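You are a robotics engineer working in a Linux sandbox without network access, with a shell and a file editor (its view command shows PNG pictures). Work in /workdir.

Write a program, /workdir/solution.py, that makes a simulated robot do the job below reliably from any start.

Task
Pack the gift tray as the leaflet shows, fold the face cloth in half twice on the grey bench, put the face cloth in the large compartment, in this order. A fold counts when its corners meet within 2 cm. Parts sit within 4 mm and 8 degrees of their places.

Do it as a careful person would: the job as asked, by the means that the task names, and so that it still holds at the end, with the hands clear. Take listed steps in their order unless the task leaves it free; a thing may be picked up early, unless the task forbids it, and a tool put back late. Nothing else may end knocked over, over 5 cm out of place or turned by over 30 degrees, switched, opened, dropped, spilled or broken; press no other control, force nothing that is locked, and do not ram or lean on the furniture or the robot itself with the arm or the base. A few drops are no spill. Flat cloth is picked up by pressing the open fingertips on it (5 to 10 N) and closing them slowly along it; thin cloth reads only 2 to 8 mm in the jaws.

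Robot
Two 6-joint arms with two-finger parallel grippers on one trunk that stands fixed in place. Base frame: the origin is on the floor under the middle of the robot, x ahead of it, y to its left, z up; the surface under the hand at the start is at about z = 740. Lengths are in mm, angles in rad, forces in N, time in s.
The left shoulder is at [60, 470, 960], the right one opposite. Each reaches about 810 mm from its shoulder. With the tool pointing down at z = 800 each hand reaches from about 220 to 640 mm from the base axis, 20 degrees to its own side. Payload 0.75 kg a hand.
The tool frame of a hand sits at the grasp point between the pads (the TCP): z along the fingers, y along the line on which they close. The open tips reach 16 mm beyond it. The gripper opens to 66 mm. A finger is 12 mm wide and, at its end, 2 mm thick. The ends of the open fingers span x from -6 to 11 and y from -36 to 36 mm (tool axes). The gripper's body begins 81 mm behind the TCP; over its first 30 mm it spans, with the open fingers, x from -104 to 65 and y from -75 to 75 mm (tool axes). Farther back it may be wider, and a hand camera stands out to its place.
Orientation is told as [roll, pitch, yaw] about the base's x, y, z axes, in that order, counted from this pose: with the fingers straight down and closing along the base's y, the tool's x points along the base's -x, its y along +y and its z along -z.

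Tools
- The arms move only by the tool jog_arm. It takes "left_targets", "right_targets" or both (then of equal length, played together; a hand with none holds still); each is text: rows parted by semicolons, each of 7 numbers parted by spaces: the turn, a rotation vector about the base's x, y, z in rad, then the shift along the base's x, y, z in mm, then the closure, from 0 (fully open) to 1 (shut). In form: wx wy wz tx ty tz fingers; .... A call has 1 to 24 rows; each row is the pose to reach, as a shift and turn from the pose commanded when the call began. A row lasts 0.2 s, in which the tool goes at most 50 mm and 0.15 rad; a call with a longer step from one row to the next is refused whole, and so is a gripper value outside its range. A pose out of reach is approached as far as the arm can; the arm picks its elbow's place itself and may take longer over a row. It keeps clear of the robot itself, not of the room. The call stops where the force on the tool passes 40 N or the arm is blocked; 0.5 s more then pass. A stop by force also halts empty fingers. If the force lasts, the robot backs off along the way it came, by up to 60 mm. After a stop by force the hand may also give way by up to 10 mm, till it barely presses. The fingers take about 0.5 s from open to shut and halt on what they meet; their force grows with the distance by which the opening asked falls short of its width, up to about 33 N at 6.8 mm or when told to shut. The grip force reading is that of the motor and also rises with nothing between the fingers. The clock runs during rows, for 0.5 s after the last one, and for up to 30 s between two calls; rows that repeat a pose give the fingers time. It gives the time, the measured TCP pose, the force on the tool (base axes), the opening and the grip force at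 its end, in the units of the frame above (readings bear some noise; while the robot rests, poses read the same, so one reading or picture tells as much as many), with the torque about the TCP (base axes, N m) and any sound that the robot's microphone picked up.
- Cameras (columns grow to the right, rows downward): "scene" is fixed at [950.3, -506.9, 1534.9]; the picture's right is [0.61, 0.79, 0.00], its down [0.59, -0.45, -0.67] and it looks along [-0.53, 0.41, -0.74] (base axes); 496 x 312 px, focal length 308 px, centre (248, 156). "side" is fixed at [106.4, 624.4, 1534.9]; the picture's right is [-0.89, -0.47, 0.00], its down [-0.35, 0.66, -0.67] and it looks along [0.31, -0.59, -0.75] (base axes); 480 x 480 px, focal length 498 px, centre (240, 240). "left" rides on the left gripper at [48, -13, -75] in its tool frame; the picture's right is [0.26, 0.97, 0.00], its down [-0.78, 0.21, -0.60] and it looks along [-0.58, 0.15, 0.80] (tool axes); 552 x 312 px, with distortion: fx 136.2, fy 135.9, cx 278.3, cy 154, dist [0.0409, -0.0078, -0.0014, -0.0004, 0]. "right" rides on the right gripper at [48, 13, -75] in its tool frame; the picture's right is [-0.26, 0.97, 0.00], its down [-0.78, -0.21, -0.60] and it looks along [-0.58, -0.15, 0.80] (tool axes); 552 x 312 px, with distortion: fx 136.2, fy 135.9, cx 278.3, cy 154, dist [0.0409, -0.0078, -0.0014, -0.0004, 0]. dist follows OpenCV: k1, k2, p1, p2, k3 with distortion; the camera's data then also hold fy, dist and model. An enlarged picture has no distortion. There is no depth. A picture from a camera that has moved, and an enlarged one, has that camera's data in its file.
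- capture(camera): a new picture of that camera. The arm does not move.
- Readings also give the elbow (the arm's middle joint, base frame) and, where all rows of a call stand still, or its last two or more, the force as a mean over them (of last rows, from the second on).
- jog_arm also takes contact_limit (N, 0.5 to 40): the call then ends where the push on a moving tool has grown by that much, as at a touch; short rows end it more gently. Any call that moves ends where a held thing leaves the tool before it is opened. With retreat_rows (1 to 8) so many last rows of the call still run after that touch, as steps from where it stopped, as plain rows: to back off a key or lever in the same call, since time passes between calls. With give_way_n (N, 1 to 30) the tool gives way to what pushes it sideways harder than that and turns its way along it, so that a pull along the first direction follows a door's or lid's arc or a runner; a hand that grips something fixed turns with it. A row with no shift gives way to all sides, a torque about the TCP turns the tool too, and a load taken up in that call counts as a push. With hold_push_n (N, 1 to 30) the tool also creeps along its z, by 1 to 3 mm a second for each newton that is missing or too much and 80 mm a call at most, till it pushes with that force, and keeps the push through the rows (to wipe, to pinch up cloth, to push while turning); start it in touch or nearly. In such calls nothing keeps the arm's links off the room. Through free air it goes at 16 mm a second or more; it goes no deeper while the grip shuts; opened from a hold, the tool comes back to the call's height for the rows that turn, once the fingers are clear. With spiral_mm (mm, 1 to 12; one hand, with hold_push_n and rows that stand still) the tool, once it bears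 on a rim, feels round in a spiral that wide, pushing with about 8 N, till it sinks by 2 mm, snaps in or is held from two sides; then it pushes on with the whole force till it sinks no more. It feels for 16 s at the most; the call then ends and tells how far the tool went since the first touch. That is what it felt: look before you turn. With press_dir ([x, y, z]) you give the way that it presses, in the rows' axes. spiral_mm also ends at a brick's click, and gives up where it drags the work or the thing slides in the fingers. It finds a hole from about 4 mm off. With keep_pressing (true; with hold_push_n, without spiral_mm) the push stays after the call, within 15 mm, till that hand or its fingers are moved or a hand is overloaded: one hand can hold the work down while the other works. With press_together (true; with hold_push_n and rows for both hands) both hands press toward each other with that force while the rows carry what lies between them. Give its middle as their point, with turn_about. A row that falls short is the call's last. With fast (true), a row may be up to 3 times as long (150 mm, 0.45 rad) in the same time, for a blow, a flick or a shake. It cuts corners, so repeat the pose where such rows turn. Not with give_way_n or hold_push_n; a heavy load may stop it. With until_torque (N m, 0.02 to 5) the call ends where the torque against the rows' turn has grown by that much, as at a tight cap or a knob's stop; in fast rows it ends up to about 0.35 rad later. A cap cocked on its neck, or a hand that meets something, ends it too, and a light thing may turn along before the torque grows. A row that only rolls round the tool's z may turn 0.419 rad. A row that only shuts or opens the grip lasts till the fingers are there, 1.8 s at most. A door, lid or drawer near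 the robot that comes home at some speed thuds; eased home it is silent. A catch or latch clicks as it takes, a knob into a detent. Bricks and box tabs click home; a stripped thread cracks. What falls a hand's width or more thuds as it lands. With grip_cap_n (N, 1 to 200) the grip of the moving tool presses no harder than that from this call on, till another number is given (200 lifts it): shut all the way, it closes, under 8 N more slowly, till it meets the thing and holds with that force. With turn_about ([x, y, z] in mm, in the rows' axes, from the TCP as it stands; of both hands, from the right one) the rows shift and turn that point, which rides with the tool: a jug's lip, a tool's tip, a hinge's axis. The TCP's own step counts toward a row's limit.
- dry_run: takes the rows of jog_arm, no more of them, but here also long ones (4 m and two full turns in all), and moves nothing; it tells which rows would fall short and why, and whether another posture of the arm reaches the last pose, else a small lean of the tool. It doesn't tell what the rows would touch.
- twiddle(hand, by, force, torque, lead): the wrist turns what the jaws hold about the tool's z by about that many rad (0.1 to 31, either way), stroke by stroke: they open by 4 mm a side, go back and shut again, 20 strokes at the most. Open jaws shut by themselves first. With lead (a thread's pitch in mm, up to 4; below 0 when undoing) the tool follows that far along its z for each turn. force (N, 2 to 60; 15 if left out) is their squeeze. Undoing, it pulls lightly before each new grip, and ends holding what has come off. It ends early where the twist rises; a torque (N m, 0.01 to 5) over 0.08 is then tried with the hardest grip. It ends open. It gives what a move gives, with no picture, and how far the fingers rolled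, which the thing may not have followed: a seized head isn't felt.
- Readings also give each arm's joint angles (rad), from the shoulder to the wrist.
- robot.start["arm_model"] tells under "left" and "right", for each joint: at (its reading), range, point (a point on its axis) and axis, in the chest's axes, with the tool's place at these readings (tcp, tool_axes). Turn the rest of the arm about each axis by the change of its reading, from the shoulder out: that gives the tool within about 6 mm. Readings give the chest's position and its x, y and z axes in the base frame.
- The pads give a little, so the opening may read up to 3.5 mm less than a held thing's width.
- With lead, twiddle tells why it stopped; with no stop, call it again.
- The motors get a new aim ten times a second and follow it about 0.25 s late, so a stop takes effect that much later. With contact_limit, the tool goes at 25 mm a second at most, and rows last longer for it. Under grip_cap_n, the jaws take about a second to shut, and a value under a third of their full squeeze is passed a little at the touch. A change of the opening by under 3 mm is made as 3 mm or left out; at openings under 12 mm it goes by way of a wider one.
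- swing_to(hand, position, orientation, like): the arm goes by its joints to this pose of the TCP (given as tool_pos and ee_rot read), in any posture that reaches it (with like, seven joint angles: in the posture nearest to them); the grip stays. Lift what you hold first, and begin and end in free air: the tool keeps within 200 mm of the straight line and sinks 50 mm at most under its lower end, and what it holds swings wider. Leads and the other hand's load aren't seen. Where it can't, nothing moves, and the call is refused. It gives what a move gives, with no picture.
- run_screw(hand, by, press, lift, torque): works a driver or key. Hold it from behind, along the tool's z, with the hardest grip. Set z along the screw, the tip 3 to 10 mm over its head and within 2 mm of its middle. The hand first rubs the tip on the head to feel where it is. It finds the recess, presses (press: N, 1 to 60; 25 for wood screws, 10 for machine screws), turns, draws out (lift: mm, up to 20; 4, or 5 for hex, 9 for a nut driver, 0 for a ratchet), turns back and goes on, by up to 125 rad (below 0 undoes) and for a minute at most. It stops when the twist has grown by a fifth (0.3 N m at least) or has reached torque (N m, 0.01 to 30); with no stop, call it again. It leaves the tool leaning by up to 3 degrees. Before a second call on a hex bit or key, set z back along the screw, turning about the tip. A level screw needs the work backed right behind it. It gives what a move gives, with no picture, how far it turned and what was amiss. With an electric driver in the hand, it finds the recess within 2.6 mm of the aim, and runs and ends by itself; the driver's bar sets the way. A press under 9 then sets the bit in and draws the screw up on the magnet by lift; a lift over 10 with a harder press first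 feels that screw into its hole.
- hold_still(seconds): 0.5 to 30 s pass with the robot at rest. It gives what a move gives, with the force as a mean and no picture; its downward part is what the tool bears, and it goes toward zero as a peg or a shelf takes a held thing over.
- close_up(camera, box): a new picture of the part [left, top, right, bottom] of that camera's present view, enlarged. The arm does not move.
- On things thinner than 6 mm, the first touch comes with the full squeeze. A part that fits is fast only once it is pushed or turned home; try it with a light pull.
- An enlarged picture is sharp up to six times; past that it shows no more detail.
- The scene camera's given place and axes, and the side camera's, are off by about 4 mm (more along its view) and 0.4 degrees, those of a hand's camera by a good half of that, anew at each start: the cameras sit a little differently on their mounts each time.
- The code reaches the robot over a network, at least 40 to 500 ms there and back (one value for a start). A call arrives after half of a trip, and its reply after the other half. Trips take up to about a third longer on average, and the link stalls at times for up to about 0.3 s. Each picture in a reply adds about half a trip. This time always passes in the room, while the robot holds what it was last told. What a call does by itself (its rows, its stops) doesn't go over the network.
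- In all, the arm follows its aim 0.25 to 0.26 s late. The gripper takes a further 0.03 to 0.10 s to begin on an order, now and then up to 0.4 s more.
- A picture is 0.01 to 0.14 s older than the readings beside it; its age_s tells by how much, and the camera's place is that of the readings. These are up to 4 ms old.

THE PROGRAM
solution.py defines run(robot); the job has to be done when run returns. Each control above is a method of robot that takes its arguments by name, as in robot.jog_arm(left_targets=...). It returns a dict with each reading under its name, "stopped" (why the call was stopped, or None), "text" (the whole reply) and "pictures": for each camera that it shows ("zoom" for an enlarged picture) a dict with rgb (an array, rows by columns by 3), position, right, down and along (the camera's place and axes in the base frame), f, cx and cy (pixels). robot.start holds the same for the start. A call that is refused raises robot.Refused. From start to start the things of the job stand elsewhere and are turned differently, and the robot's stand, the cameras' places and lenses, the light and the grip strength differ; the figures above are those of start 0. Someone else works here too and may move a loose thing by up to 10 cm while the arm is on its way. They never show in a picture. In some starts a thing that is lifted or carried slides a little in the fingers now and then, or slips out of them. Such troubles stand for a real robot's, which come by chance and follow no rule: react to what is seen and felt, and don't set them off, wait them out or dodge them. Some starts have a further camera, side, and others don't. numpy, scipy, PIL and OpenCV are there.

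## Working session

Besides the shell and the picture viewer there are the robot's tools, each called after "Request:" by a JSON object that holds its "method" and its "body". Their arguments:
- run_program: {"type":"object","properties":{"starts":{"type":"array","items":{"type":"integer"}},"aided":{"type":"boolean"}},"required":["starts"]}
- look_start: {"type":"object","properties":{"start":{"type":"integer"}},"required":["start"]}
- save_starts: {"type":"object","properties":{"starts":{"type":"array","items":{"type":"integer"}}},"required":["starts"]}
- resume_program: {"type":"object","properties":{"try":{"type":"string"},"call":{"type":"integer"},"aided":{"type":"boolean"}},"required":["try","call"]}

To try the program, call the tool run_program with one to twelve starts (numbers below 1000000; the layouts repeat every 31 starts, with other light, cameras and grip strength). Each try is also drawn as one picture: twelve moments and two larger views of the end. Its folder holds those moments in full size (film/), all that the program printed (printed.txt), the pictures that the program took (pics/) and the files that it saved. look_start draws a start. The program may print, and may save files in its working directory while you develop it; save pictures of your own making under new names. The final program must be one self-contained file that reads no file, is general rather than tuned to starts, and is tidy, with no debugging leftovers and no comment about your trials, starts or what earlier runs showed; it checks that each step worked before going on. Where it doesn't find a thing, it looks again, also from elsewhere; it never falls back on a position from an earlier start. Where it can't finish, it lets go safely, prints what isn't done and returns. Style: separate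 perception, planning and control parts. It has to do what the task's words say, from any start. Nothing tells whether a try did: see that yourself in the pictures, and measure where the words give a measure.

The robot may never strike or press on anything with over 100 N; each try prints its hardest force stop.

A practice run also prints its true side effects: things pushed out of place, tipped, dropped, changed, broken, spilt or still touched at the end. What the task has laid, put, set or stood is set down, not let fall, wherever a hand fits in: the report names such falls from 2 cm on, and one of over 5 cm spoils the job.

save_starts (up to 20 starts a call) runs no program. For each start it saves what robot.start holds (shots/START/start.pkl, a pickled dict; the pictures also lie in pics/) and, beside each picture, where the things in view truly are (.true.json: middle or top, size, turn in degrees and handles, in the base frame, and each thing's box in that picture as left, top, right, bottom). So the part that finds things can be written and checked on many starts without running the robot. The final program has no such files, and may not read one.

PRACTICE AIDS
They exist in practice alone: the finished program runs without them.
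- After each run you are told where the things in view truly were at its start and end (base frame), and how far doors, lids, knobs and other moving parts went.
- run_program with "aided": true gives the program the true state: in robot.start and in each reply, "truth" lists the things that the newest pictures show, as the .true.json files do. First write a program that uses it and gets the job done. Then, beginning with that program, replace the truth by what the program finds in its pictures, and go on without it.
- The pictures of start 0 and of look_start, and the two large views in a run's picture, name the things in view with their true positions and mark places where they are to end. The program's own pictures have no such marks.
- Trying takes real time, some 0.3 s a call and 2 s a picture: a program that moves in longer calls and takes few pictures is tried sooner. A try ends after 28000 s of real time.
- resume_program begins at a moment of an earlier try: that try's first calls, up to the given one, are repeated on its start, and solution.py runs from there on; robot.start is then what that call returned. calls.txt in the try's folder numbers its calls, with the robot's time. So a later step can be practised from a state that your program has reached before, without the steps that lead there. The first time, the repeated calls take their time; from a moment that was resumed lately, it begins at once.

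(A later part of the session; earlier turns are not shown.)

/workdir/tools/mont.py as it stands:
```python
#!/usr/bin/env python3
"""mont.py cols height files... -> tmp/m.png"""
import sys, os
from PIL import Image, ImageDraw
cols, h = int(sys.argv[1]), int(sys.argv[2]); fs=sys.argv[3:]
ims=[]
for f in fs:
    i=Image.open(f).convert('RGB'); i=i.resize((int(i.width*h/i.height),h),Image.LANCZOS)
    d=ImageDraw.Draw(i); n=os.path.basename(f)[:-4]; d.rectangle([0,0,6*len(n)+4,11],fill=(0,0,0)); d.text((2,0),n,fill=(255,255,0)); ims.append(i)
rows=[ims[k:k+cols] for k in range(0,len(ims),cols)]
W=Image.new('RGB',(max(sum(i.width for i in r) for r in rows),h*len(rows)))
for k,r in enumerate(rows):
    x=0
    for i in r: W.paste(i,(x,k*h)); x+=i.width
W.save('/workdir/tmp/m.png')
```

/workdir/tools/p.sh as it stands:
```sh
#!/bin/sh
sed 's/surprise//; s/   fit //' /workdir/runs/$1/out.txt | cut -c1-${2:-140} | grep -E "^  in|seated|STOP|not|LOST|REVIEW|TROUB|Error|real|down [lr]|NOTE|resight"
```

Request:
{"method": "run_program", "body": {"starts": [2,8,9,10], "aided": true}}

```text
start 2: the program ran to its end; ended at 376 s after 256 calls; force stops 0; side effects: none; picture: runs/051_start2/film.png
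truly, at the start (base frame, mm): soap dish middle [332.0, 244.0, 749.0], turned 38.0 degrees; slatted rack middle [315.0, 426.0, 751.0], turned 102.0 degrees; guest soap middle [497.0, 172.0, 751.0], turned -167.0 degrees; tea light middle [480.0, 304.0, 752.0], turned 33.0 degrees; tea light middle [517.0, 377.0, 752.0], turned 45.0 degrees; face cloth middle [439.0, -68.0, 761.0], its own corners [[454.0, 7.0, 746.0], [382.0, -65.0, 743.0], [433.0, -209.0, 743.0], [532.0, -2.0, 744.0]], 34% lying open; grey bench top [632.0, -52.0, 740.0], turned -90.0 degrees; large compartment top [477.0, -352.0, 744.0], turned -90.0 degrees; gift tray middle [427.0, -352.0, 754.0], turned -90.0 degrees
truly, at the end (base frame, mm): soap dish middle [333.0, -352.0, 753.0], turned -90.0 degrees; slatted rack middle [333.0, -353.0, 759.0], turned 90.0 degrees; guest soap middle [332.0, -352.0, 782.0], turned 90.0 degrees; tea light middle [332.0, -272.0, 756.0], turned 3.0 degrees; tea light middle [334.0, -434.0, 756.0], turned -15.0 degrees; face cloth middle [439.0, -68.0, 761.0], its own corners [[454.0, 7.0, 746.0], [382.0, -65.0, 743.0], [433.0, -209.0, 743.0], [532.0, -2.0, 744.0]], 34% lying open; grey bench top [632.0, -52.0, 740.0], turned -90.0 degrees; large compartment top [477.0, -352.0, 744.0], turned -90.0 degrees; gift tray middle [427.0, -352.0, 754.0], turned -90.0 degrees

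start 8: the program ran to its end; ended at 294 s after 201 calls; force stops 0; side effects: none; picture: runs/051_start8/film.png
truly, at the start (base frame, mm): soap dish middle [316.0, -28.0, 749.0], turned 107.0 degrees; slatted rack middle [354.0, 198.0, 751.0], turned 121.0 degrees; guest soap middle [535.0, 95.0, 751.0], turned 73.0 degrees; tea light middle [620.0, 286.0, 752.0], turned -39.0 degrees; tea light middle [402.0, 27.0, 752.0], turned 39.0 degrees; face cloth middle [431.0, -125.0, 762.0], its own corners [[456.0, -53.0, 747.0], [377.0, -116.0, 743.0], [407.0, -265.0, 743.0], [523.0, -68.0, 744.0]], 33% lying open; grey bench top [632.0, -102.0, 740.0], turned -90.0 degrees; large compartment top [477.0, -402.0, 744.0], turned -90.0 degrees; gift tray middle [427.0, -402.0, 754.0], turned -90.0 degrees; gift leaflet middle [756.0, -146.0, 873.0], turned -81.0 degrees
truly, at the end (base frame, mm): soap dish middle [333.0, -402.0, 753.0], turned 90.0 degrees; slatted rack middle [335.0, -402.0, 759.0], turned 90.0 degrees; guest soap middle [334.0, -403.0, 782.0], turned 89.0 degrees; tea light middle [334.0, -323.0, 756.0], turned -99.0 degrees; tea light middle [335.0, -482.0, 756.0], turned -111.0 degrees; face cloth middle [431.0, -125.0, 762.0], its own corners [[456.0, -53.0, 747.0], [377.0, -116.0, 743.0], [407.0, -265.0, 743.0], [523.0, -68.0, 744.0]], 33% lying open; grey bench top [632.0, -102.0, 740.0], turned -90.0 degrees; large compartment top [477.0, -402.0, 744.0], turned -90.0 degrees; gift tray middle [427.0, -402.0, 754.0], turned -90.0 degrees

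start 9: the program ran to its end; ended at 441 s after 391 calls; force stops 0; side effects: none; picture: runs/051_start9/film.png
truly, at the start (base frame, mm): soap dish middle [407.0, 22.0, 749.0], turned -84.0 degrees; slatted rack middle [389.0, 317.0, 751.0], turned -159.0 degrees; guest soap middle [448.0, 138.0, 751.0], turned 48.0 degrees; tea light middle [479.0, 419.0, 752.0], turned -105.0 degrees; tea light middle [522.0, 243.0, 752.0], turned 82.0 degrees; face cloth middle [490.0, -44.0, 761.0], its own corners [[516.0, 13.0, 743.0], [415.0, -31.0, 743.0], [496.0, -185.0, 743.0], [597.0, 5.0, 744.0]], 37% lying open; grey bench top [682.0, -52.0, 740.0], turned -90.0 degrees; large compartment top [527.0, -352.0, 744.0], turned -90.0 degrees; gift tray middle [477.0, -352.0, 754.0], turned -90.0 degrees
truly, at the end (base frame, mm): soap dish middle [469.0, -411.0, 758.0], turned 100.0 degrees; slatted rack middle [389.0, 317.0, 751.0], turned -159.0 degrees; guest soap middle [448.0, 138.0, 751.0], turned 48.0 degrees; tea light middle [479.0, 419.0, 752.0], turned -105.0 degrees; tea light middle [522.0, 243.0, 752.0], turned 82.0 degrees; face cloth middle [579.0, -377.0, 760.0], its own corners [[495.0, -348.0, 774.0], [469.0, -457.0, 748.0], [618.0, -271.0, 775.0], [598.0, -232.0, 772.0]], 46% lying open; grey bench top [682.0, -52.0, 740.0], turned -90.0 degrees; large compartment top [612.0, -386.0, 744.0], turned -79.0 degrees; gift tray middle [563.0, -395.0, 754.0], turned -79.0 degrees

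start 10: the program ran to its end; ended at 297 s after 222 calls; force stops 0; side effects: none; picture: runs/051_start10/film.png
truly, at the start (base frame, mm): soap dish middle [321.0, 80.0, 749.0], turned -39.0 degrees; slatted rack middle [342.0, 378.0, 751.0], turned 63.0 degrees; guest soap middle [438.0, 294.0, 751.0], turned -176.0 degrees; tea light middle [539.0, 431.0, 752.0], turned 85.0 degrees; tea light middle [344.0, 278.0, 752.0], turned 116.0 degrees; face cloth middle [441.0, -60.0, 762.0], its own corners [[445.0, 18.0, 748.0], [388.0, -65.0, 743.0], [463.0, -201.0, 743.0], [512.0, 20.0, 744.0]], 33% lying open; grey bench top [632.0, -52.0, 740.0], turned -90.0 degrees; large compartment top [477.0, -352.0, 744.0], turned -90.0 degrees; gift tray middle [427.0, -352.0, 754.0], turned -90.0 degrees
truly, at the end (base frame, mm): soap dish middle [333.0, -355.0, 753.0], turned -90.0 degrees; slatted rack middle [333.0, -356.0, 759.0], turned -91.0 degrees; guest soap middle [331.0, -358.0, 782.0], turned 89.0 degrees; tea light middle [334.0, -275.0, 756.0], turned 115.0 degrees; tea light middle [333.0, -436.0, 760.0], turned 87.0 degrees; face cloth middle [441.0, -60.0, 762.0], its own corners [[445.0, 18.0, 748.0], [388.0, -65.0, 743.0], [463.0, -201.0, 743.0], [512.0, 20.0, 744.0]], 33% lying open; grey bench top [632.0, -52.0, 740.0], turned -90.0 degrees; large compartment top [477.0, -354.0, 744.0], turned -90.0 degrees; gift tray middle [427.0, -354.0, 754.0], turned -90.0 degrees
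```

```bash
cd /workdir; for s in 2 8 9 10; do echo == $s; tools/p.sh 051_start$s; done
```

```text
== 2
  down left soap dish [ 0.37  0.61 -0.58  0.   -0.    0.  ]
  down right soap dish [ 0.55  0.76 -0.84 -0.    0.   -0.  ]
  in [ 0.42  0.64 -0.47  0.    0.01 -0.01] 7.4
seated [-0.86  0.11] raw [-1.12 -0.51  2.62] 0.1 3.3
  down left slatted rack [ 2.    0.05  0.72  0.01  0.01 -0.  ]
  down right slatted rack [0.87 1.88 0.27 0.   0.01 0.  ]
  in [-0.44  0.26  0.23 -0.   -0.   -0.  ] 3.4
seated [-0.64  0.8 ] raw [-0.8   0.01  1.74] 0.1 2.3
  down left guest soap [ 2.68 -0.43 -0.87  0.01  0.   -0.  ]
  down right guest soap [ 1.17  0.73 -1.98  0.    0.    0.  ]
  in [ 0.55 -0.16 -0.17  0.   -0.    0.  ] 3.8
seated [-1.73  1.51] raw [-1.65  1.24  0.43] -0.2 0.7
  down left tea light [ 1.03  0.92 -0.44  0.   -0.    0.  ]
  down right tea light [-0.2   0.54 -1.55 -0.   -0.    0.  ]
  in [-1.14  1.16 -0.12 -0.   -0.   -0.  ] 3.3
seated [ 0.42 -0.64] raw [ 0.24 -0.18 -0.89] 0.0 -0.6
  down left tea light [ 0.5   0.43 -1.4   0.    0.   -0.  ]
  down right tea light [ 3.76 -0.72 -0.21 -0.    0.    0.  ]
  in [ 0.09 -0.67 -1.08  0.01  0.01  0.01] 3.8
seated [-0.92  1.17] raw [-0.83  1.48 -0.55] 0.0 -0.4
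seated [-1.58 -0.01] raw [-1.15  0.18  0.35] -0.0 1.0
seated [ 0.51 -2.56] raw [ 0.28 -1.18  5.12] 0.0 6.1
seated [-1.13  0.44] raw [-1.42  0.25  3.34] 0.0 4.1
seated [-0.01 -1.78] raw [-0.16 -1.52  0.16] 0.0 0.4
real 359 sim 376
== 8
  down right soap dish [-0.48  1.36 -2.13  0.    0.   -0.  ]
  in [ 0.48 -0.45  0.07  0.01  0.   -0.  ] 5.3
seated [-0.11  0.15] raw [-0.49 -0.42  2.56] -0.1 3.3
  down left slatted rack [ 0.51  0.45 -0.86  0.   -0.   -0.01]
  down right slatted rack [-1.91  0.38  0.04  0.01 -0.01 -0.01]
  in [-0.53 -0.55 -1.23  0.   -0.   -0.  ] 4.0
seated [0.82 0.89] raw [0.54 0.3  1.49] -0.1 1.9
  down left guest soap [-0.36  2.05 -1.98 -0.   -0.    0.  ]
  down right guest soap [ 0.46 -0.51 -0.02 -0.   -0.    0.  ]
  in [-0.24  0.43  0.16  0.    0.01  0.  ] 2.6
seated [1.14 0.13] raw [1.02 0.13 0.71] -0.3 1.1
  down right tea light [ 1.93  2.17 -0.87  0.    0.01  0.01]
  in [-0.52  0.78  0.88  0.    0.01 -0.01] 3.1
seated [ 0.87 -1.99] raw [ 1.11 -1.09  4.01] 0.0 4.6
  down left tea light [ 0.5  -0.34 -1.32 -0.   -0.   -0.  ]
  down right tea light [-1.17  1.6  -1.96 -0.    0.    0.01]
  in [-0.42  0.18  0.5   0.   -0.01 -0.01] 6.7
seated [ 0.33 -0.76] raw [ 0.26 -0.42 -0.11] 0.0 0.1
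seated [ 1.16 -1.08] raw [ 1.1  -0.71  1.22] -0.2 1.7
seated [ 1.19 -1.38] raw [ 0.87 -0.27  4.19] 0.0 4.9
seated [ 0.15 -0.43] raw [-0.08  0.17  1.08] 0.0 1.8
real 282 sim 294
== 9
  down right soap dish [-0.04  1.11 -2.08  0.    0.    0.  ]
STOP 40 stopped in row 2 (right hand): the force on the tool changed by as much as was asked; the commanded pose now lies on the row's line,
  in [-0.58  0.49 -5.72  0.   -0.01 -0.02] 6.5
  tray not seen
  resight False
  tray not seen
  resight False
STOP 61 stopped in row 2 (right hand): the force on the tool changed by as much as was asked; the commanded pose now lies on the row's line,
  in [-0.64  0.52 -5.31  0.   -0.   -0.01] 4.5
STOP 68 stopped in row 2 (right hand): the force on the tool changed by as much as was asked; the commanded pose now lies on the row's line,
  in [-0.79  0.59 -5.54 -0.    0.   -0.  ] 6.2
  tray not seen
  resight False
  tray not seen
  resight False
  tray not seen
  resight False
STOP 91 stopped in row 8 (right hand): the force on the tool changed by as much as was asked; the commanded pose now lies on the row's line,
  in [-4.96 -0.73 -7.1  -0.   -0.01 -0.01] 5.0
STOP 98 stopped in row 2 (right hand): the force on the tool changed by as much as was asked; the commanded pose now lies on the row's line,
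  in [ 1.16  0.46 -5.64  0.01 -0.01 -0.01] 5.8
  tray not seen
  resight False
  tray not seen
  resight False
  tray not seen
  resight False
  tray not seen
  resight False
  tray not seen
  resight False
  in [-3.47  0.33 -6.5   0.01 -0.01 -0.  ] 19.4
STOP 137 stopped in row 2 (right hand): the force on the tool changed by as much as was asked; the commanded pose now lies on the row's line
  in [ 0.75  0.39 -6.68 -0.    0.   -0.01] -1.2
STOP 150 stopped in row 2 (right hand): the force on the tool changed by as much as was asked; the commanded pose now lies on the row's line
  in [ 0.99 -2.32 -6.48  0.    0.   -0.  ] 0.4
STOP 157 stopped in row 2 (right hand): the force on the tool changed by as much as was asked; the commanded pose now lies on the row's line
  in [-2.53 -1.24 -6.68  0.   -0.01 -0.02] 6.9
STOP 164 stopped in row 2 (right hand): the force on the tool changed by as much as was asked; the commanded pose now lies on the row's line
  in [-0.95 -1.77 -6.68  0.   -0.   -0.01] 2.9
STOP 175 stopped in row 2 (right hand): the force on the tool changed by as much as was asked; the commanded pose now lies on the row's line
  in [ 2.84 -0.54 -5.8  -0.    0.01 -0.01] 0.5
  in [-4.56 -0.94 -6.51 -0.01 -0.02 -0.  ] 17.7
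STOP 202 stopped in row 2 (right hand): the force on the tool changed by as much as was asked; the commanded pose now lies on the row's line
  in [-0.34 -0.87 -6.11 -0.   -0.   -0.01] 5.7
STOP 209 stopped in row 2 (right hand): the force on the tool changed by as much as was asked; the commanded pose now lies on the row's line
  in [-0.68  0.14 -6.78 -0.   -0.01 -0.01] 2.4
STOP 216 stopped in row 2 (right hand): the force on the tool changed by as much as was asked; the commanded pose now lies on the row's line
  in [-0.49  1.07 -6.48  0.   -0.01 -0.01] 3.1
STOP 223 stopped in row 2 (right hand): the force on the tool changed by as much as was asked; the commanded pose now lies on the row's line
  in [-0.15 -0.58 -6.46  0.    0.   -0.  ] 2.6
STOP 230 stopped in row 2 (right hand): the force on the tool changed by as much as was asked; the commanded pose now lies on the row's line
  in [ 3.07 -0.35 -6.31 -0.    0.   -0.01] 0.4
  in [-3.4  -0.11 -5.8  -0.   -0.01 -0.01] 25.2
STOP 251 stopped in row 2 (right hand): the force on the tool changed by as much as was asked; the commanded pose now lies on the row's line
  in [ 1.58 -1.01 -7.6   0.    0.   -0.01] -0.2
  in [-0.24 -0.04 -2.76 -0.   -0.    0.  ] 13.8
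seated [-1.42  5.26] raw [-1.19  2.34  4.52] 0.2 7.2
  down right soap dish [ 1.18  2.35 -0.48 -0.    0.01 -0.  ]
STOP 280 stopped in row 2 (right hand): the force on the tool changed by as much as was asked; the commanded pose now lies on the row's line
  in [-0.16 -0.12 -5.69  0.   -0.01 -0.  ] -2.3
STOP 289 stopped in row 2 (right hand): the force on the tool changed by as much as was asked; the commanded pose now lies on the row's line
  in [-0.23 -0.39 -6.85  0.    0.   -0.  ] 2.5
STOP 298 stopped in row 2 (right hand): the force on the tool changed by as much as was asked; the commanded pose now lies on the row's line
  in [ 0.95  0.18 -6.65  0.    0.   -0.01] 1.0
STOP 307 stopped in row 2 (right hand): the force on the tool changed by as much as was asked; the commanded pose now lies on the row's line
  in [-3.14 -1.2  -7.65  0.   -0.01 -0.  ] 6.4
  in [ 0.16 -0.31 -3.38  0.    0.   -0.  ] 13.0
seated [-1.46  4.38] raw [-1.37  2.06  4.16] -0.2 6.0
  down right soap dish [-0.61  2.07 -0.1   0.01  0.    0.  ]
STOP 338 stopped in row 2 (right hand): the force on the tool changed by as much as was asked; the commanded pose now lies on the row's line
  in [ 0.55 -0.93 -6.23  0.   -0.   -0.01] 2.3
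STOP 347 stopped in row 2 (right hand): the force on the tool changed by as much as was asked; the commanded pose now lies on the row's line
  in [-1.2  -0.64 -6.48  0.   -0.01  0.  ] 4.1
  in [ 0.38  0.32 -3.1  -0.   -0.01 -0.  ] 12.4
seated [-2.31 -0.54] raw [-1.47 -0.39  4.44] -0.7 9.1
  down right soap dish [3.11 2.11 0.58 0.01 0.01 0.  ]
  in [-1.83  0.1  -2.24 -0.   -0.01  0.01] 15.8
seated [-1.84  0.41] raw [-1.48  0.15  3.85] -0.8 7.8
TROUBLE the soap dish is not in its place
real 1364 sim 441
== 10
  down right soap dish [0.45 1.99 2.42 0.   0.01 0.01]
  in [-1.38  0.56 -1.54  0.    0.   -0.  ] 7.3
seated [-0.06 -1.22] raw [-0.02 -1.26  0.23] 1.0 0.4
  down left slatted rack [ 0.97  1.25  0.67  0.01  0.   -0.  ]
  down right slatted rack [-1.14  2.13  0.16 -0.   -0.    0.  ]
  in [-0.22  1.22  1.2   0.01 -0.   -0.01] 2.9
seated [-0.14 -1.77] raw [-0.3  -2.18  1.13] -0.9 1.3
  down left guest soap [-0.03 -0.54 -1.41  0.   -0.01  0.  ]
  down right guest soap [ 1.    0.14 -1.76  0.01  0.   -0.01]
  in [ 0.56  0.71 -0.13  0.    0.   -0.  ] 3.8
seated [-1.17 -2.42] raw [-1.11 -2.33  0.  ] -0.3 0.2
  down left tea light [-0.23 -0.19  0.51  0.   -0.   -0.  ]
  down right tea light [ 0.75  2.73 -0.76  0.01 -0.    0.01]
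STOP 161 stopped in row 2 (right hand): the force on the tool changed by as much as was asked; the commanded pose now lies on the row's line
  in [ 0.21  0.16 -2.62  0.01 -0.   -0.02] -2.3
  in [-0.99 -0.46 -1.37  0.01 -0.    0.03] 11.1
seated [1.03 2.26] raw [ 1.14  1.17 -2.49] 0.0 -0.8
  down left tea light [-0.22  1.42 -2.45  0.01  0.   -0.  ]
  down right tea light [ 0.14  0.64 -1.12  0.    0.    0.  ]
  in [-0.88 -1.26 -1.15  0.01  0.    0.02] 2.8
seated [-0.32 -0.66] raw [-0.36 -0.85  0.65] 0.0 0.7
seated [-0.98 -3.7 ] raw [-0.74 -3.37  0.12] -0.2 0.8
seated [ 0.05 -1.31] raw [-0.39 -0.8   3.05] 0.0 3.8
seated [-0.03 -0.45] raw [-0.36 -0.01  1.26] 0.0 2.0
real 308 sim 297
```

```bash
cd /workdir && ls && ls src tools exp && wc -l src/* && ls runs | tail -12 && ls runs/051_start9 | head -50
```

```text
__pycache__
an
exp
pics
runs
shots
solution.py
src
start0
tmp
tools
exp:
_state.py
base.py
c1.py
c2.py
c3.py
c4.py
c5.py
ck.py
dbg.py
e1.py
e2.py
e3.py
e4.py
e5.py
f1.py
f2.py
f3.py
f4.py
f5.py
f6.py
g1.py
g2.py
p1.py
p2.py
p3.py
p4.py
res.py
spy2.py

src:
a_geometry.py
b_models.py
c_perception.py
c_perception2.py
d_planning.py
d_planning2.py
e_control.py
f_packing.py
g_folding.py
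z_main.py

tools:
c.sh
final.sh
mk.sh
mkc.sh
mkx.sh
mont.py
p.sh
sh2.sh
show.sh
state.py
var.sh
  181 src/a_geometry.py
   69 src/b_models.py
  459 src/c_perception.py
   69 src/c_perception2.py
  143 src/d_planning.py
   98 src/d_planning2.py
  146 src/e_control.py
  425 src/f_packing.py
  361 src/g_folding.py
   16 src/z_main.py
 1967 total
045_start14
046_start14
047_start14
048_start14
049_start2
049_start6
050_start2
050_start6
051_start10
051_start2
051_start8
051_start9
calls.txt
f001_001.jpg
f002_002.jpg
f009_003.jpg
f011_004.jpg
f026_005.jpg
f028_006.jpg
f030_007.jpg
f035_008.jpg
f037_009.jpg
f037_010.jpg
f039_011.jpg
f039_012.jpg
f042_013.jpg
f042_014.jpg
f044_015.jpg
f044_016.jpg
f046_017.jpg
f046_018.jpg
f048_019.jpg
f048_020.jpg
f050_021.jpg
f050_022.jpg
f052_023.jpg
f052_024.jpg
f054_025.jpg
f054_026.jpg
f056_027.jpg
f056_028.jpg
f058_029.jpg
f058_030.jpg
f060_031.jpg
f060_032.jpg
f063_033.jpg
f063_034.jpg
f065_035.jpg
f065_036.jpg
f067_037.jpg
f067_038.jpg
f070_039.jpg
f070_040.jpg
f072_041.jpg
f072_042.jpg
f074_043.jpg
f074_044.jpg
f076_045.jpg
f076_046.jpg
f078_047.jpg
f078_048.jpg
f080_049.jpg
```

View /workdir/runs/051_start9/film.png

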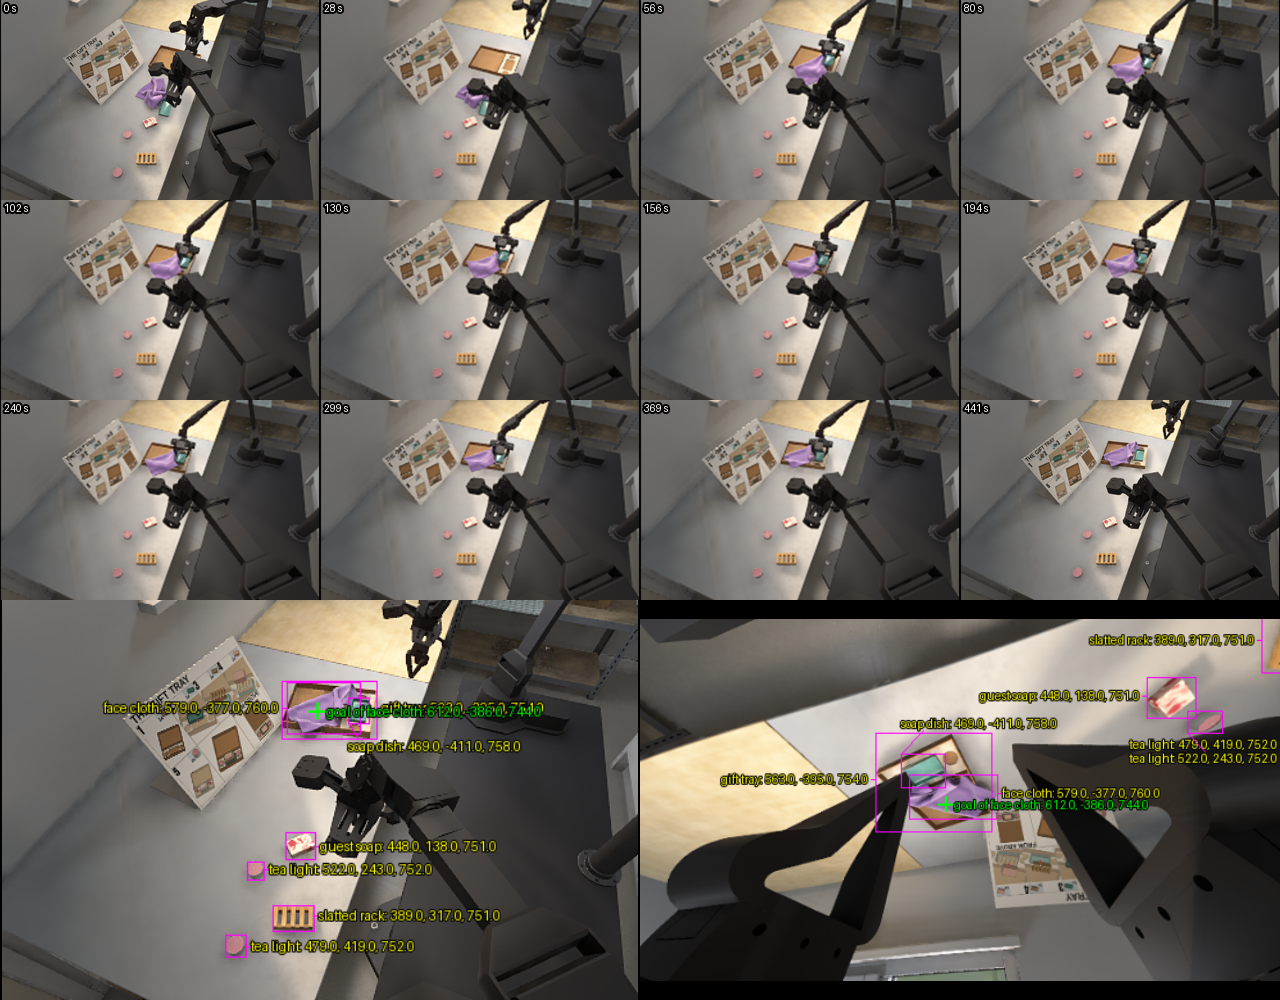

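```bash
cd /workdir && tools/p.sh 051_start9 | head -40; python3 tools/mont.py 3 400 runs/051_start9/f009_003.jpg runs/051_start9/f011_004.jpg runs/051_start9/f026_005.jpg runs/051_start9/f028_006.jpg runs/051_start9/f030_007.jpg runs/051_start9/f035_008.jpg
```

```text
  down right soap dish [-0.04  1.11 -2.08  0.    0.    0.  ]
STOP 40 stopped in row 2 (right hand): the force on the tool changed by as much as was asked; the commanded pose now lies on the row's line,
  in [-0.58  0.49 -5.72  0.   -0.01 -0.02] 6.5
  tray not seen
  resight False
  tray not seen
  resight False
STOP 61 stopped in row 2 (right hand): the force on the tool changed by as much as was asked; the commanded pose now lies on the row's line,
  in [-0.64  0.52 -5.31  0.   -0.   -0.01] 4.5
STOP 68 stopped in row 2 (right hand): the force on the tool changed by as much as was asked; the commanded pose now lies on the row's line,
  in [-0.79  0.59 -5.54 -0.    0.   -0.  ] 6.2
  tray not seen
  resight False
  tray not seen
  resight False
  tray not seen
  resight False
STOP 91 stopped in row 8 (right hand): the force on the tool changed by as much as was asked; the commanded pose now lies on the row's line,
  in [-4.96 -0.73 -7.1  -0.   -0.01 -0.01] 5.0
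STOP 98 stopped in row 2 (right hand): the force on the tool changed by as much as was asked; the commanded pose now lies on the row's line,
  in [ 1.16  0.46 -5.64  0.01 -0.01 -0.01] 5.8
  tray not seen
  resight False
  tray not seen
  resight False
  tray not seen
  resight False
  tray not seen
  resight False
  tray not seen
  resight False
  in [-3.47  0.33 -6.5   0.01 -0.01 -0.  ] 19.4
STOP 137 stopped in row 2 (right hand): the force on the tool changed by as much as was asked; the commanded pose now lies on the row's line
  in [ 0.75  0.39 -6.68 -0.    0.   -0.01] -1.2
STOP 150 stopped in row 2 (right hand): the force on the tool changed by as much as was asked; the commanded pose now lies on the row's line
  in [ 0.99 -2.32 -6.48  0.    0.   -0.  ] 0.4
STOP 157 stopped in row 2 (right hand): the force on the tool changed by as much as was asked; the commanded pose now lies on the row's line
  in [-2.53 -1.24 -6.68  0.   -0.01 -0.02] 6.9
STOP 164 stopped in row 2 (right hand): the force on the tool changed by as much as was asked; the commanded pose now lies on the row's line
  in [-0.95 -1.77 -6.68  0.   -0.   -0.01] 2.9
```

View /workdir/tmp/m.png

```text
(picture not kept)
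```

```bash
cd /workdir && cat src/a_geometry.py src/b_models.py
```

```text
"""Pack the gift tray, fold the face cloth twice and lay it in the large compartment.

Lengths are in mm and angles in rad. A frame is a 4 x 4 matrix. A pose is the vector
[x, y, z, yaw, lean_x, lean_y] of the fingertips of a tool that points down but for its lean.
"""
import itertools
from collections import namedtuple

import cv2
import numpy as np
from scipy import ndimage
from scipy.spatial import ConvexHull
from scipy.spatial.transform import Rotation

BENCH = 740.0
HANDS = ("left", "right")


class Trouble(Exception):
    """A step that could not be done."""


# ======================================================================== geometry

UP = np.array([0.0, 0.0, 1.0])
TOOL_DOWN = np.diag([-1.0, 1.0, -1.0])
FINGERTIPS = np.array([3.3, 0.0, 16.0])
WRIST = np.array([0.0, 0.0, -200.0])


def turn(vector):
    return cv2.Rodrigues(np.array(vector, float))[0]


def turn_vector(axes):
    return Rotation.from_matrix(axes).as_rotvec()


def nearest_turn(matrix):
    u, _, v = np.linalg.svd(matrix)
    return u @ v


def norm(vector):
    return np.linalg.norm(vector, axis=-1)


def unit(vector):
    return vector / np.maximum(norm(vector), 1e-9)[..., None]


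def cross(first, second):
    """The cross product of vectors in a plane."""
    return first[..., 0] * second[..., 1] - first[..., 1] * second[..., 0]


def wrap(angle, period=2 * np.pi):
    return (angle + period / 2) % period - period / 2


def heading(angle):
    return np.array([np.cos(angle), np.sin(angle)])


def angle_of(vector):
    return np.arctan2(vector[1], vector[0])


def frame(origin, axes=np.eye(3)):
    result = np.eye(4)
    result[:3, :3], result[:3, 3] = axes, origin
    return result


def level_frame(x, y, z, yaw):
    return frame([x, y, z], turn(UP * yaw))


def nudge(change):
    """The frame of a small shift and turn."""
    return frame(change[:3], turn(change[3:6]))


def inverse(rigid):
    return frame(-rigid[:3, :3].T @ rigid[:3, 3], rigid[:3, :3].T)


def apply(rigid, points):
    return points @ rigid[:3, :3].T + rigid[:3, 3]


def yaw_of(rigid):
    return angle_of(rigid[:, 0])


def tilt_of(rigid):
    return np.arccos(np.clip(rigid[2, 2], -1, 1))


def make_pose(place, z, yaw, lean=(0.0, 0.0)):
    return np.array([place[0], place[1], z, yaw, lean[0], lean[1]])


def raised(pose, by):
    return pose + np.array([0, 0, by, 0, 0, 0])


def tool_frame(pose):
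    axes = turn([pose[5], -pose[4], 0]) @ turn(UP * pose[3]) @ TOOL_DOWN
    return frame(pose[:3] - axes @ FINGERTIPS, axes)


def drawn_back(pose, by):
    """The pose moved backward along the fingers."""
    return pose - np.r_[by * tool_frame(pose)[:3, 2], 0, 0, 0]


def wrist_of(pose):
    return apply(tool_frame(pose), WRIST)


def swung(pose, goal):
    """The pose with the goal's place and yaw that is reached from the given one by the wrist alone."""
    result = np.r_[goal[:2], pose[2], goal[3], pose[4:]]
    for _ in range(6):
        miss = wrist_of(result) - wrist_of(pose)
        result += np.r_[0, 0, -miss[2], 0, miss[:2] / norm(FINGERTIPS - WRIST)]
    return result


def pose_of(tool, near_yaw):
    pointing = tool[:3, 2]
    lean = unit(pointing[:2]) * np.arccos(np.clip(-pointing[2], -1, 1))
    yaw = angle_of((turn([-lean[1], lean[0], 0]) @ tool[:3, :3] @ TOOL_DOWN)[:, 0])
    return np.r_[apply(tool, FINGERTIPS), near_yaw + wrap(yaw - near_yaw), lean]


class Arm:
    """Kinematics of one arm."""

    JOINTS = [0, 1, 3, 4, 5, 6]

    def __init__(self, model, chest):
        self.zero = np.array(model["at"])[self.JOINTS]
        self.points = np.array(model["point"])[self.JOINTS] + chest
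        self.axes = unit(np.array(model["axis"])[self.JOINTS])
        self.tool = frame(np.array(model["tcp"]) + chest, nearest_turn(np.array(model["tool_axes"]).T))
        self.shoulder = self.points[1]

    def links(self, joints):
        link = np.eye(4)
        for point, axis, angle in zip(self.points, self.axes, joints - self.zero):
            axes = turn(axis * angle)
            link = link @ frame(point - axes @ point, axes)
            yield link

    def tool_at(self, joints):
        *_, last = self.links(joints)
        return last @ self.tool

    def joints_for(self, target, joints):
        """The joint angles near the given ones that bring the tool nearest to the target."""
        for _ in range(25):
            links = list(self.links(joints))
            tool = links[-1] @ self.tool
            miss = np.r_[target[:3, 3] - tool[:3, 3], 200 * turn_vector(target[:3, :3] @ tool[:3, :3].T)]
            if norm(miss) < 0.02:
                break
            axes = np.array([link[:3, :3] @ axis for link, axis in zip(links, self.axes)])
            points = np.array([apply(link, point) for link, point in zip(links, self.points)])
            slopes = np.hstack([np.cross(axes, tool[:3, 3] - points), 200 * axes]).T
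            step = np.linalg.solve(slopes.T @ slopes + 25 * np.eye(6), slopes.T @ miss)
            joints = joints + step / max(1.0, abs(step).max() / 0.3)
        return joints

    def bearing(self, place):
        return angle_of(np.asarray(place)[:2] - self.shoulder[:2])

    def stretch(self, pose):
        """How far the wrist is from the shoulder in this pose."""
        return norm(wrist_of(pose) - self.shoulder)


# ================================================================= the things' shapes

def block(x, y, z):
    """Corners of the box with these three ranges."""
    return np.array(list(itertools.product(x, y, z)), float)


def ring(radius, z, centre=(0.0, 0.0), count=32):
    return np.array([[*(centre + radius * heading(a)), z] for a in np.arange(count) * 2 * np.pi / count])


def rounded_block(length, width, height, corner, foot, brim):
    """Points of a box on z = 0 whose upright, lower and upper edges are rounded with these radii."""
    centres = itertools.product((corner - length / 2, length / 2 - corner), (corner - width / 2, width / 2 - corner))
    levels = [(z, radius * inset) for rise, inset in ((0, 1), (0.3, 0.3), (1, 0))
              for z, radius in ((rise * foot, foot), (height - rise * brim, brim))]
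    points = np.vstack([ring(corner - inset, z, centre, 16) for centre in centres for z, inset in levels])
    return points[ConvexHull(points).vertices]


def rim(length, width, z, centre=(0.0, 0.0)):
    """Points every few mm round a level rectangle."""
    xs, ys = (middle + np.linspace(-size / 2, size / 2, int(size / 3)) for middle, size in zip(centre, (length, width)))
    return np.vstack([block(xs, ys[[0, -1]], [z]), block(xs[[0, -1]], ys, [z])])


class Shape:
    """Convex pieces, and the mix of log red, green and blue that is higher inside them than around them.

    Steps of that mix outside its span come from shading or from other things.
    """

    def __init__(self, name, size, pieces, contrast, colours=(), hollows=(), span=(-9, 9)):
        self.name, self.size, self.pieces = name, np.array(size, float), pieces
        self.contrast, self.span, self.colours, self.hollows = np.array(contrast), span, colours, hollows

    @property
    def body(self):
        """Points whose hull is what the shape hides."""
        points = np.vstack(self.pieces)
        return np.vstack([points, points * [1, 1, 0]]) if self is LIGHT else points


def finger_pieces(gap):
    """The ends of both fingers, in the tool's frame."""
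    finger = np.array([[-1.6, 0.2, 16], [8.2, 0.2, 16], [-1.6, 2.2, 16], [8.2, 2.2, 16],
                       [-13, 3.3, -16], [14.4, 3.3, -16], [-13, 17.2, -16], [14.4, 17.2, -16]])
    return [(finger + [0, gap / 2, 0]) * [1, side, 1] for side in (1, -1)]


INSERT_TOP, TRAY_FLOOR, WELLS_X, WELLS_Y = 11.4, 4.0, -93.2, 79.5
LARGE_COMPARTMENT, COMPARTMENT_SIZE = np.array([50.0, 0.0, TRAY_FLOOR]), np.array([182.0, 212.0])
INSERT_WINDOW = [block((-141.5, -44.5), (-107, 107), [z]) for z in (INSERT_TOP, 28)]
TRAY_WALLS = np.vstack([rim(287, 217, 28), rim(100, 217, 28, (WELLS_X, 0))])
TRAY = Shape("gift tray", (290, 220, 28), [block((-145, 145), (-108.6, 108.6), (0, 28))], (0.4, 0, -1),
             ["brown", "teal", "pink"],
             [block((WELLS_X - 30.4, WELLS_X + 30.4), (-52.2, 52.2), [INSERT_TOP]),
              ring(20, INSERT_TOP, (WELLS_X, WELLS_Y)), ring(20, INSERT_TOP, (WELLS_X, -WELLS_Y))])
DISH = Shape("soap dish", (102, 58, 18), [rounded_block(102, 58, 18, 8.5, 5, 2)], (-1, 1, 0), ["teal"], span=(-0.02, 0.18))
SLAT_PITCH = 19.6
RACK = Shape("slatted rack", (88, 48, 23),
             [block((-44, 44), (16 * side, 24 * side), (0, 16.5)) for side in (1, -1)]
             + [block((x - 4.8, x + 4.8), (-24, 24), (16.5, 23)) for x in SLAT_PITCH * np.arange(-2, 3)],
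             (1, 0, -1), ["brown"])
SOAP = Shape("guest soap", (66, 44, 22), [rounded_block(66, 44, 22, 3.5, 3, 3)], (1.2, -0.7, 0.5), ["pink"])
LIGHT = Shape("tea light", (38, 38, 24), [ring(18.9, 24)], (1, -1, 0), ["pink"])
FINGERS = Shape("fingers", (0, 0, 0), [], (-0.3, -0.3, -0.3))
```

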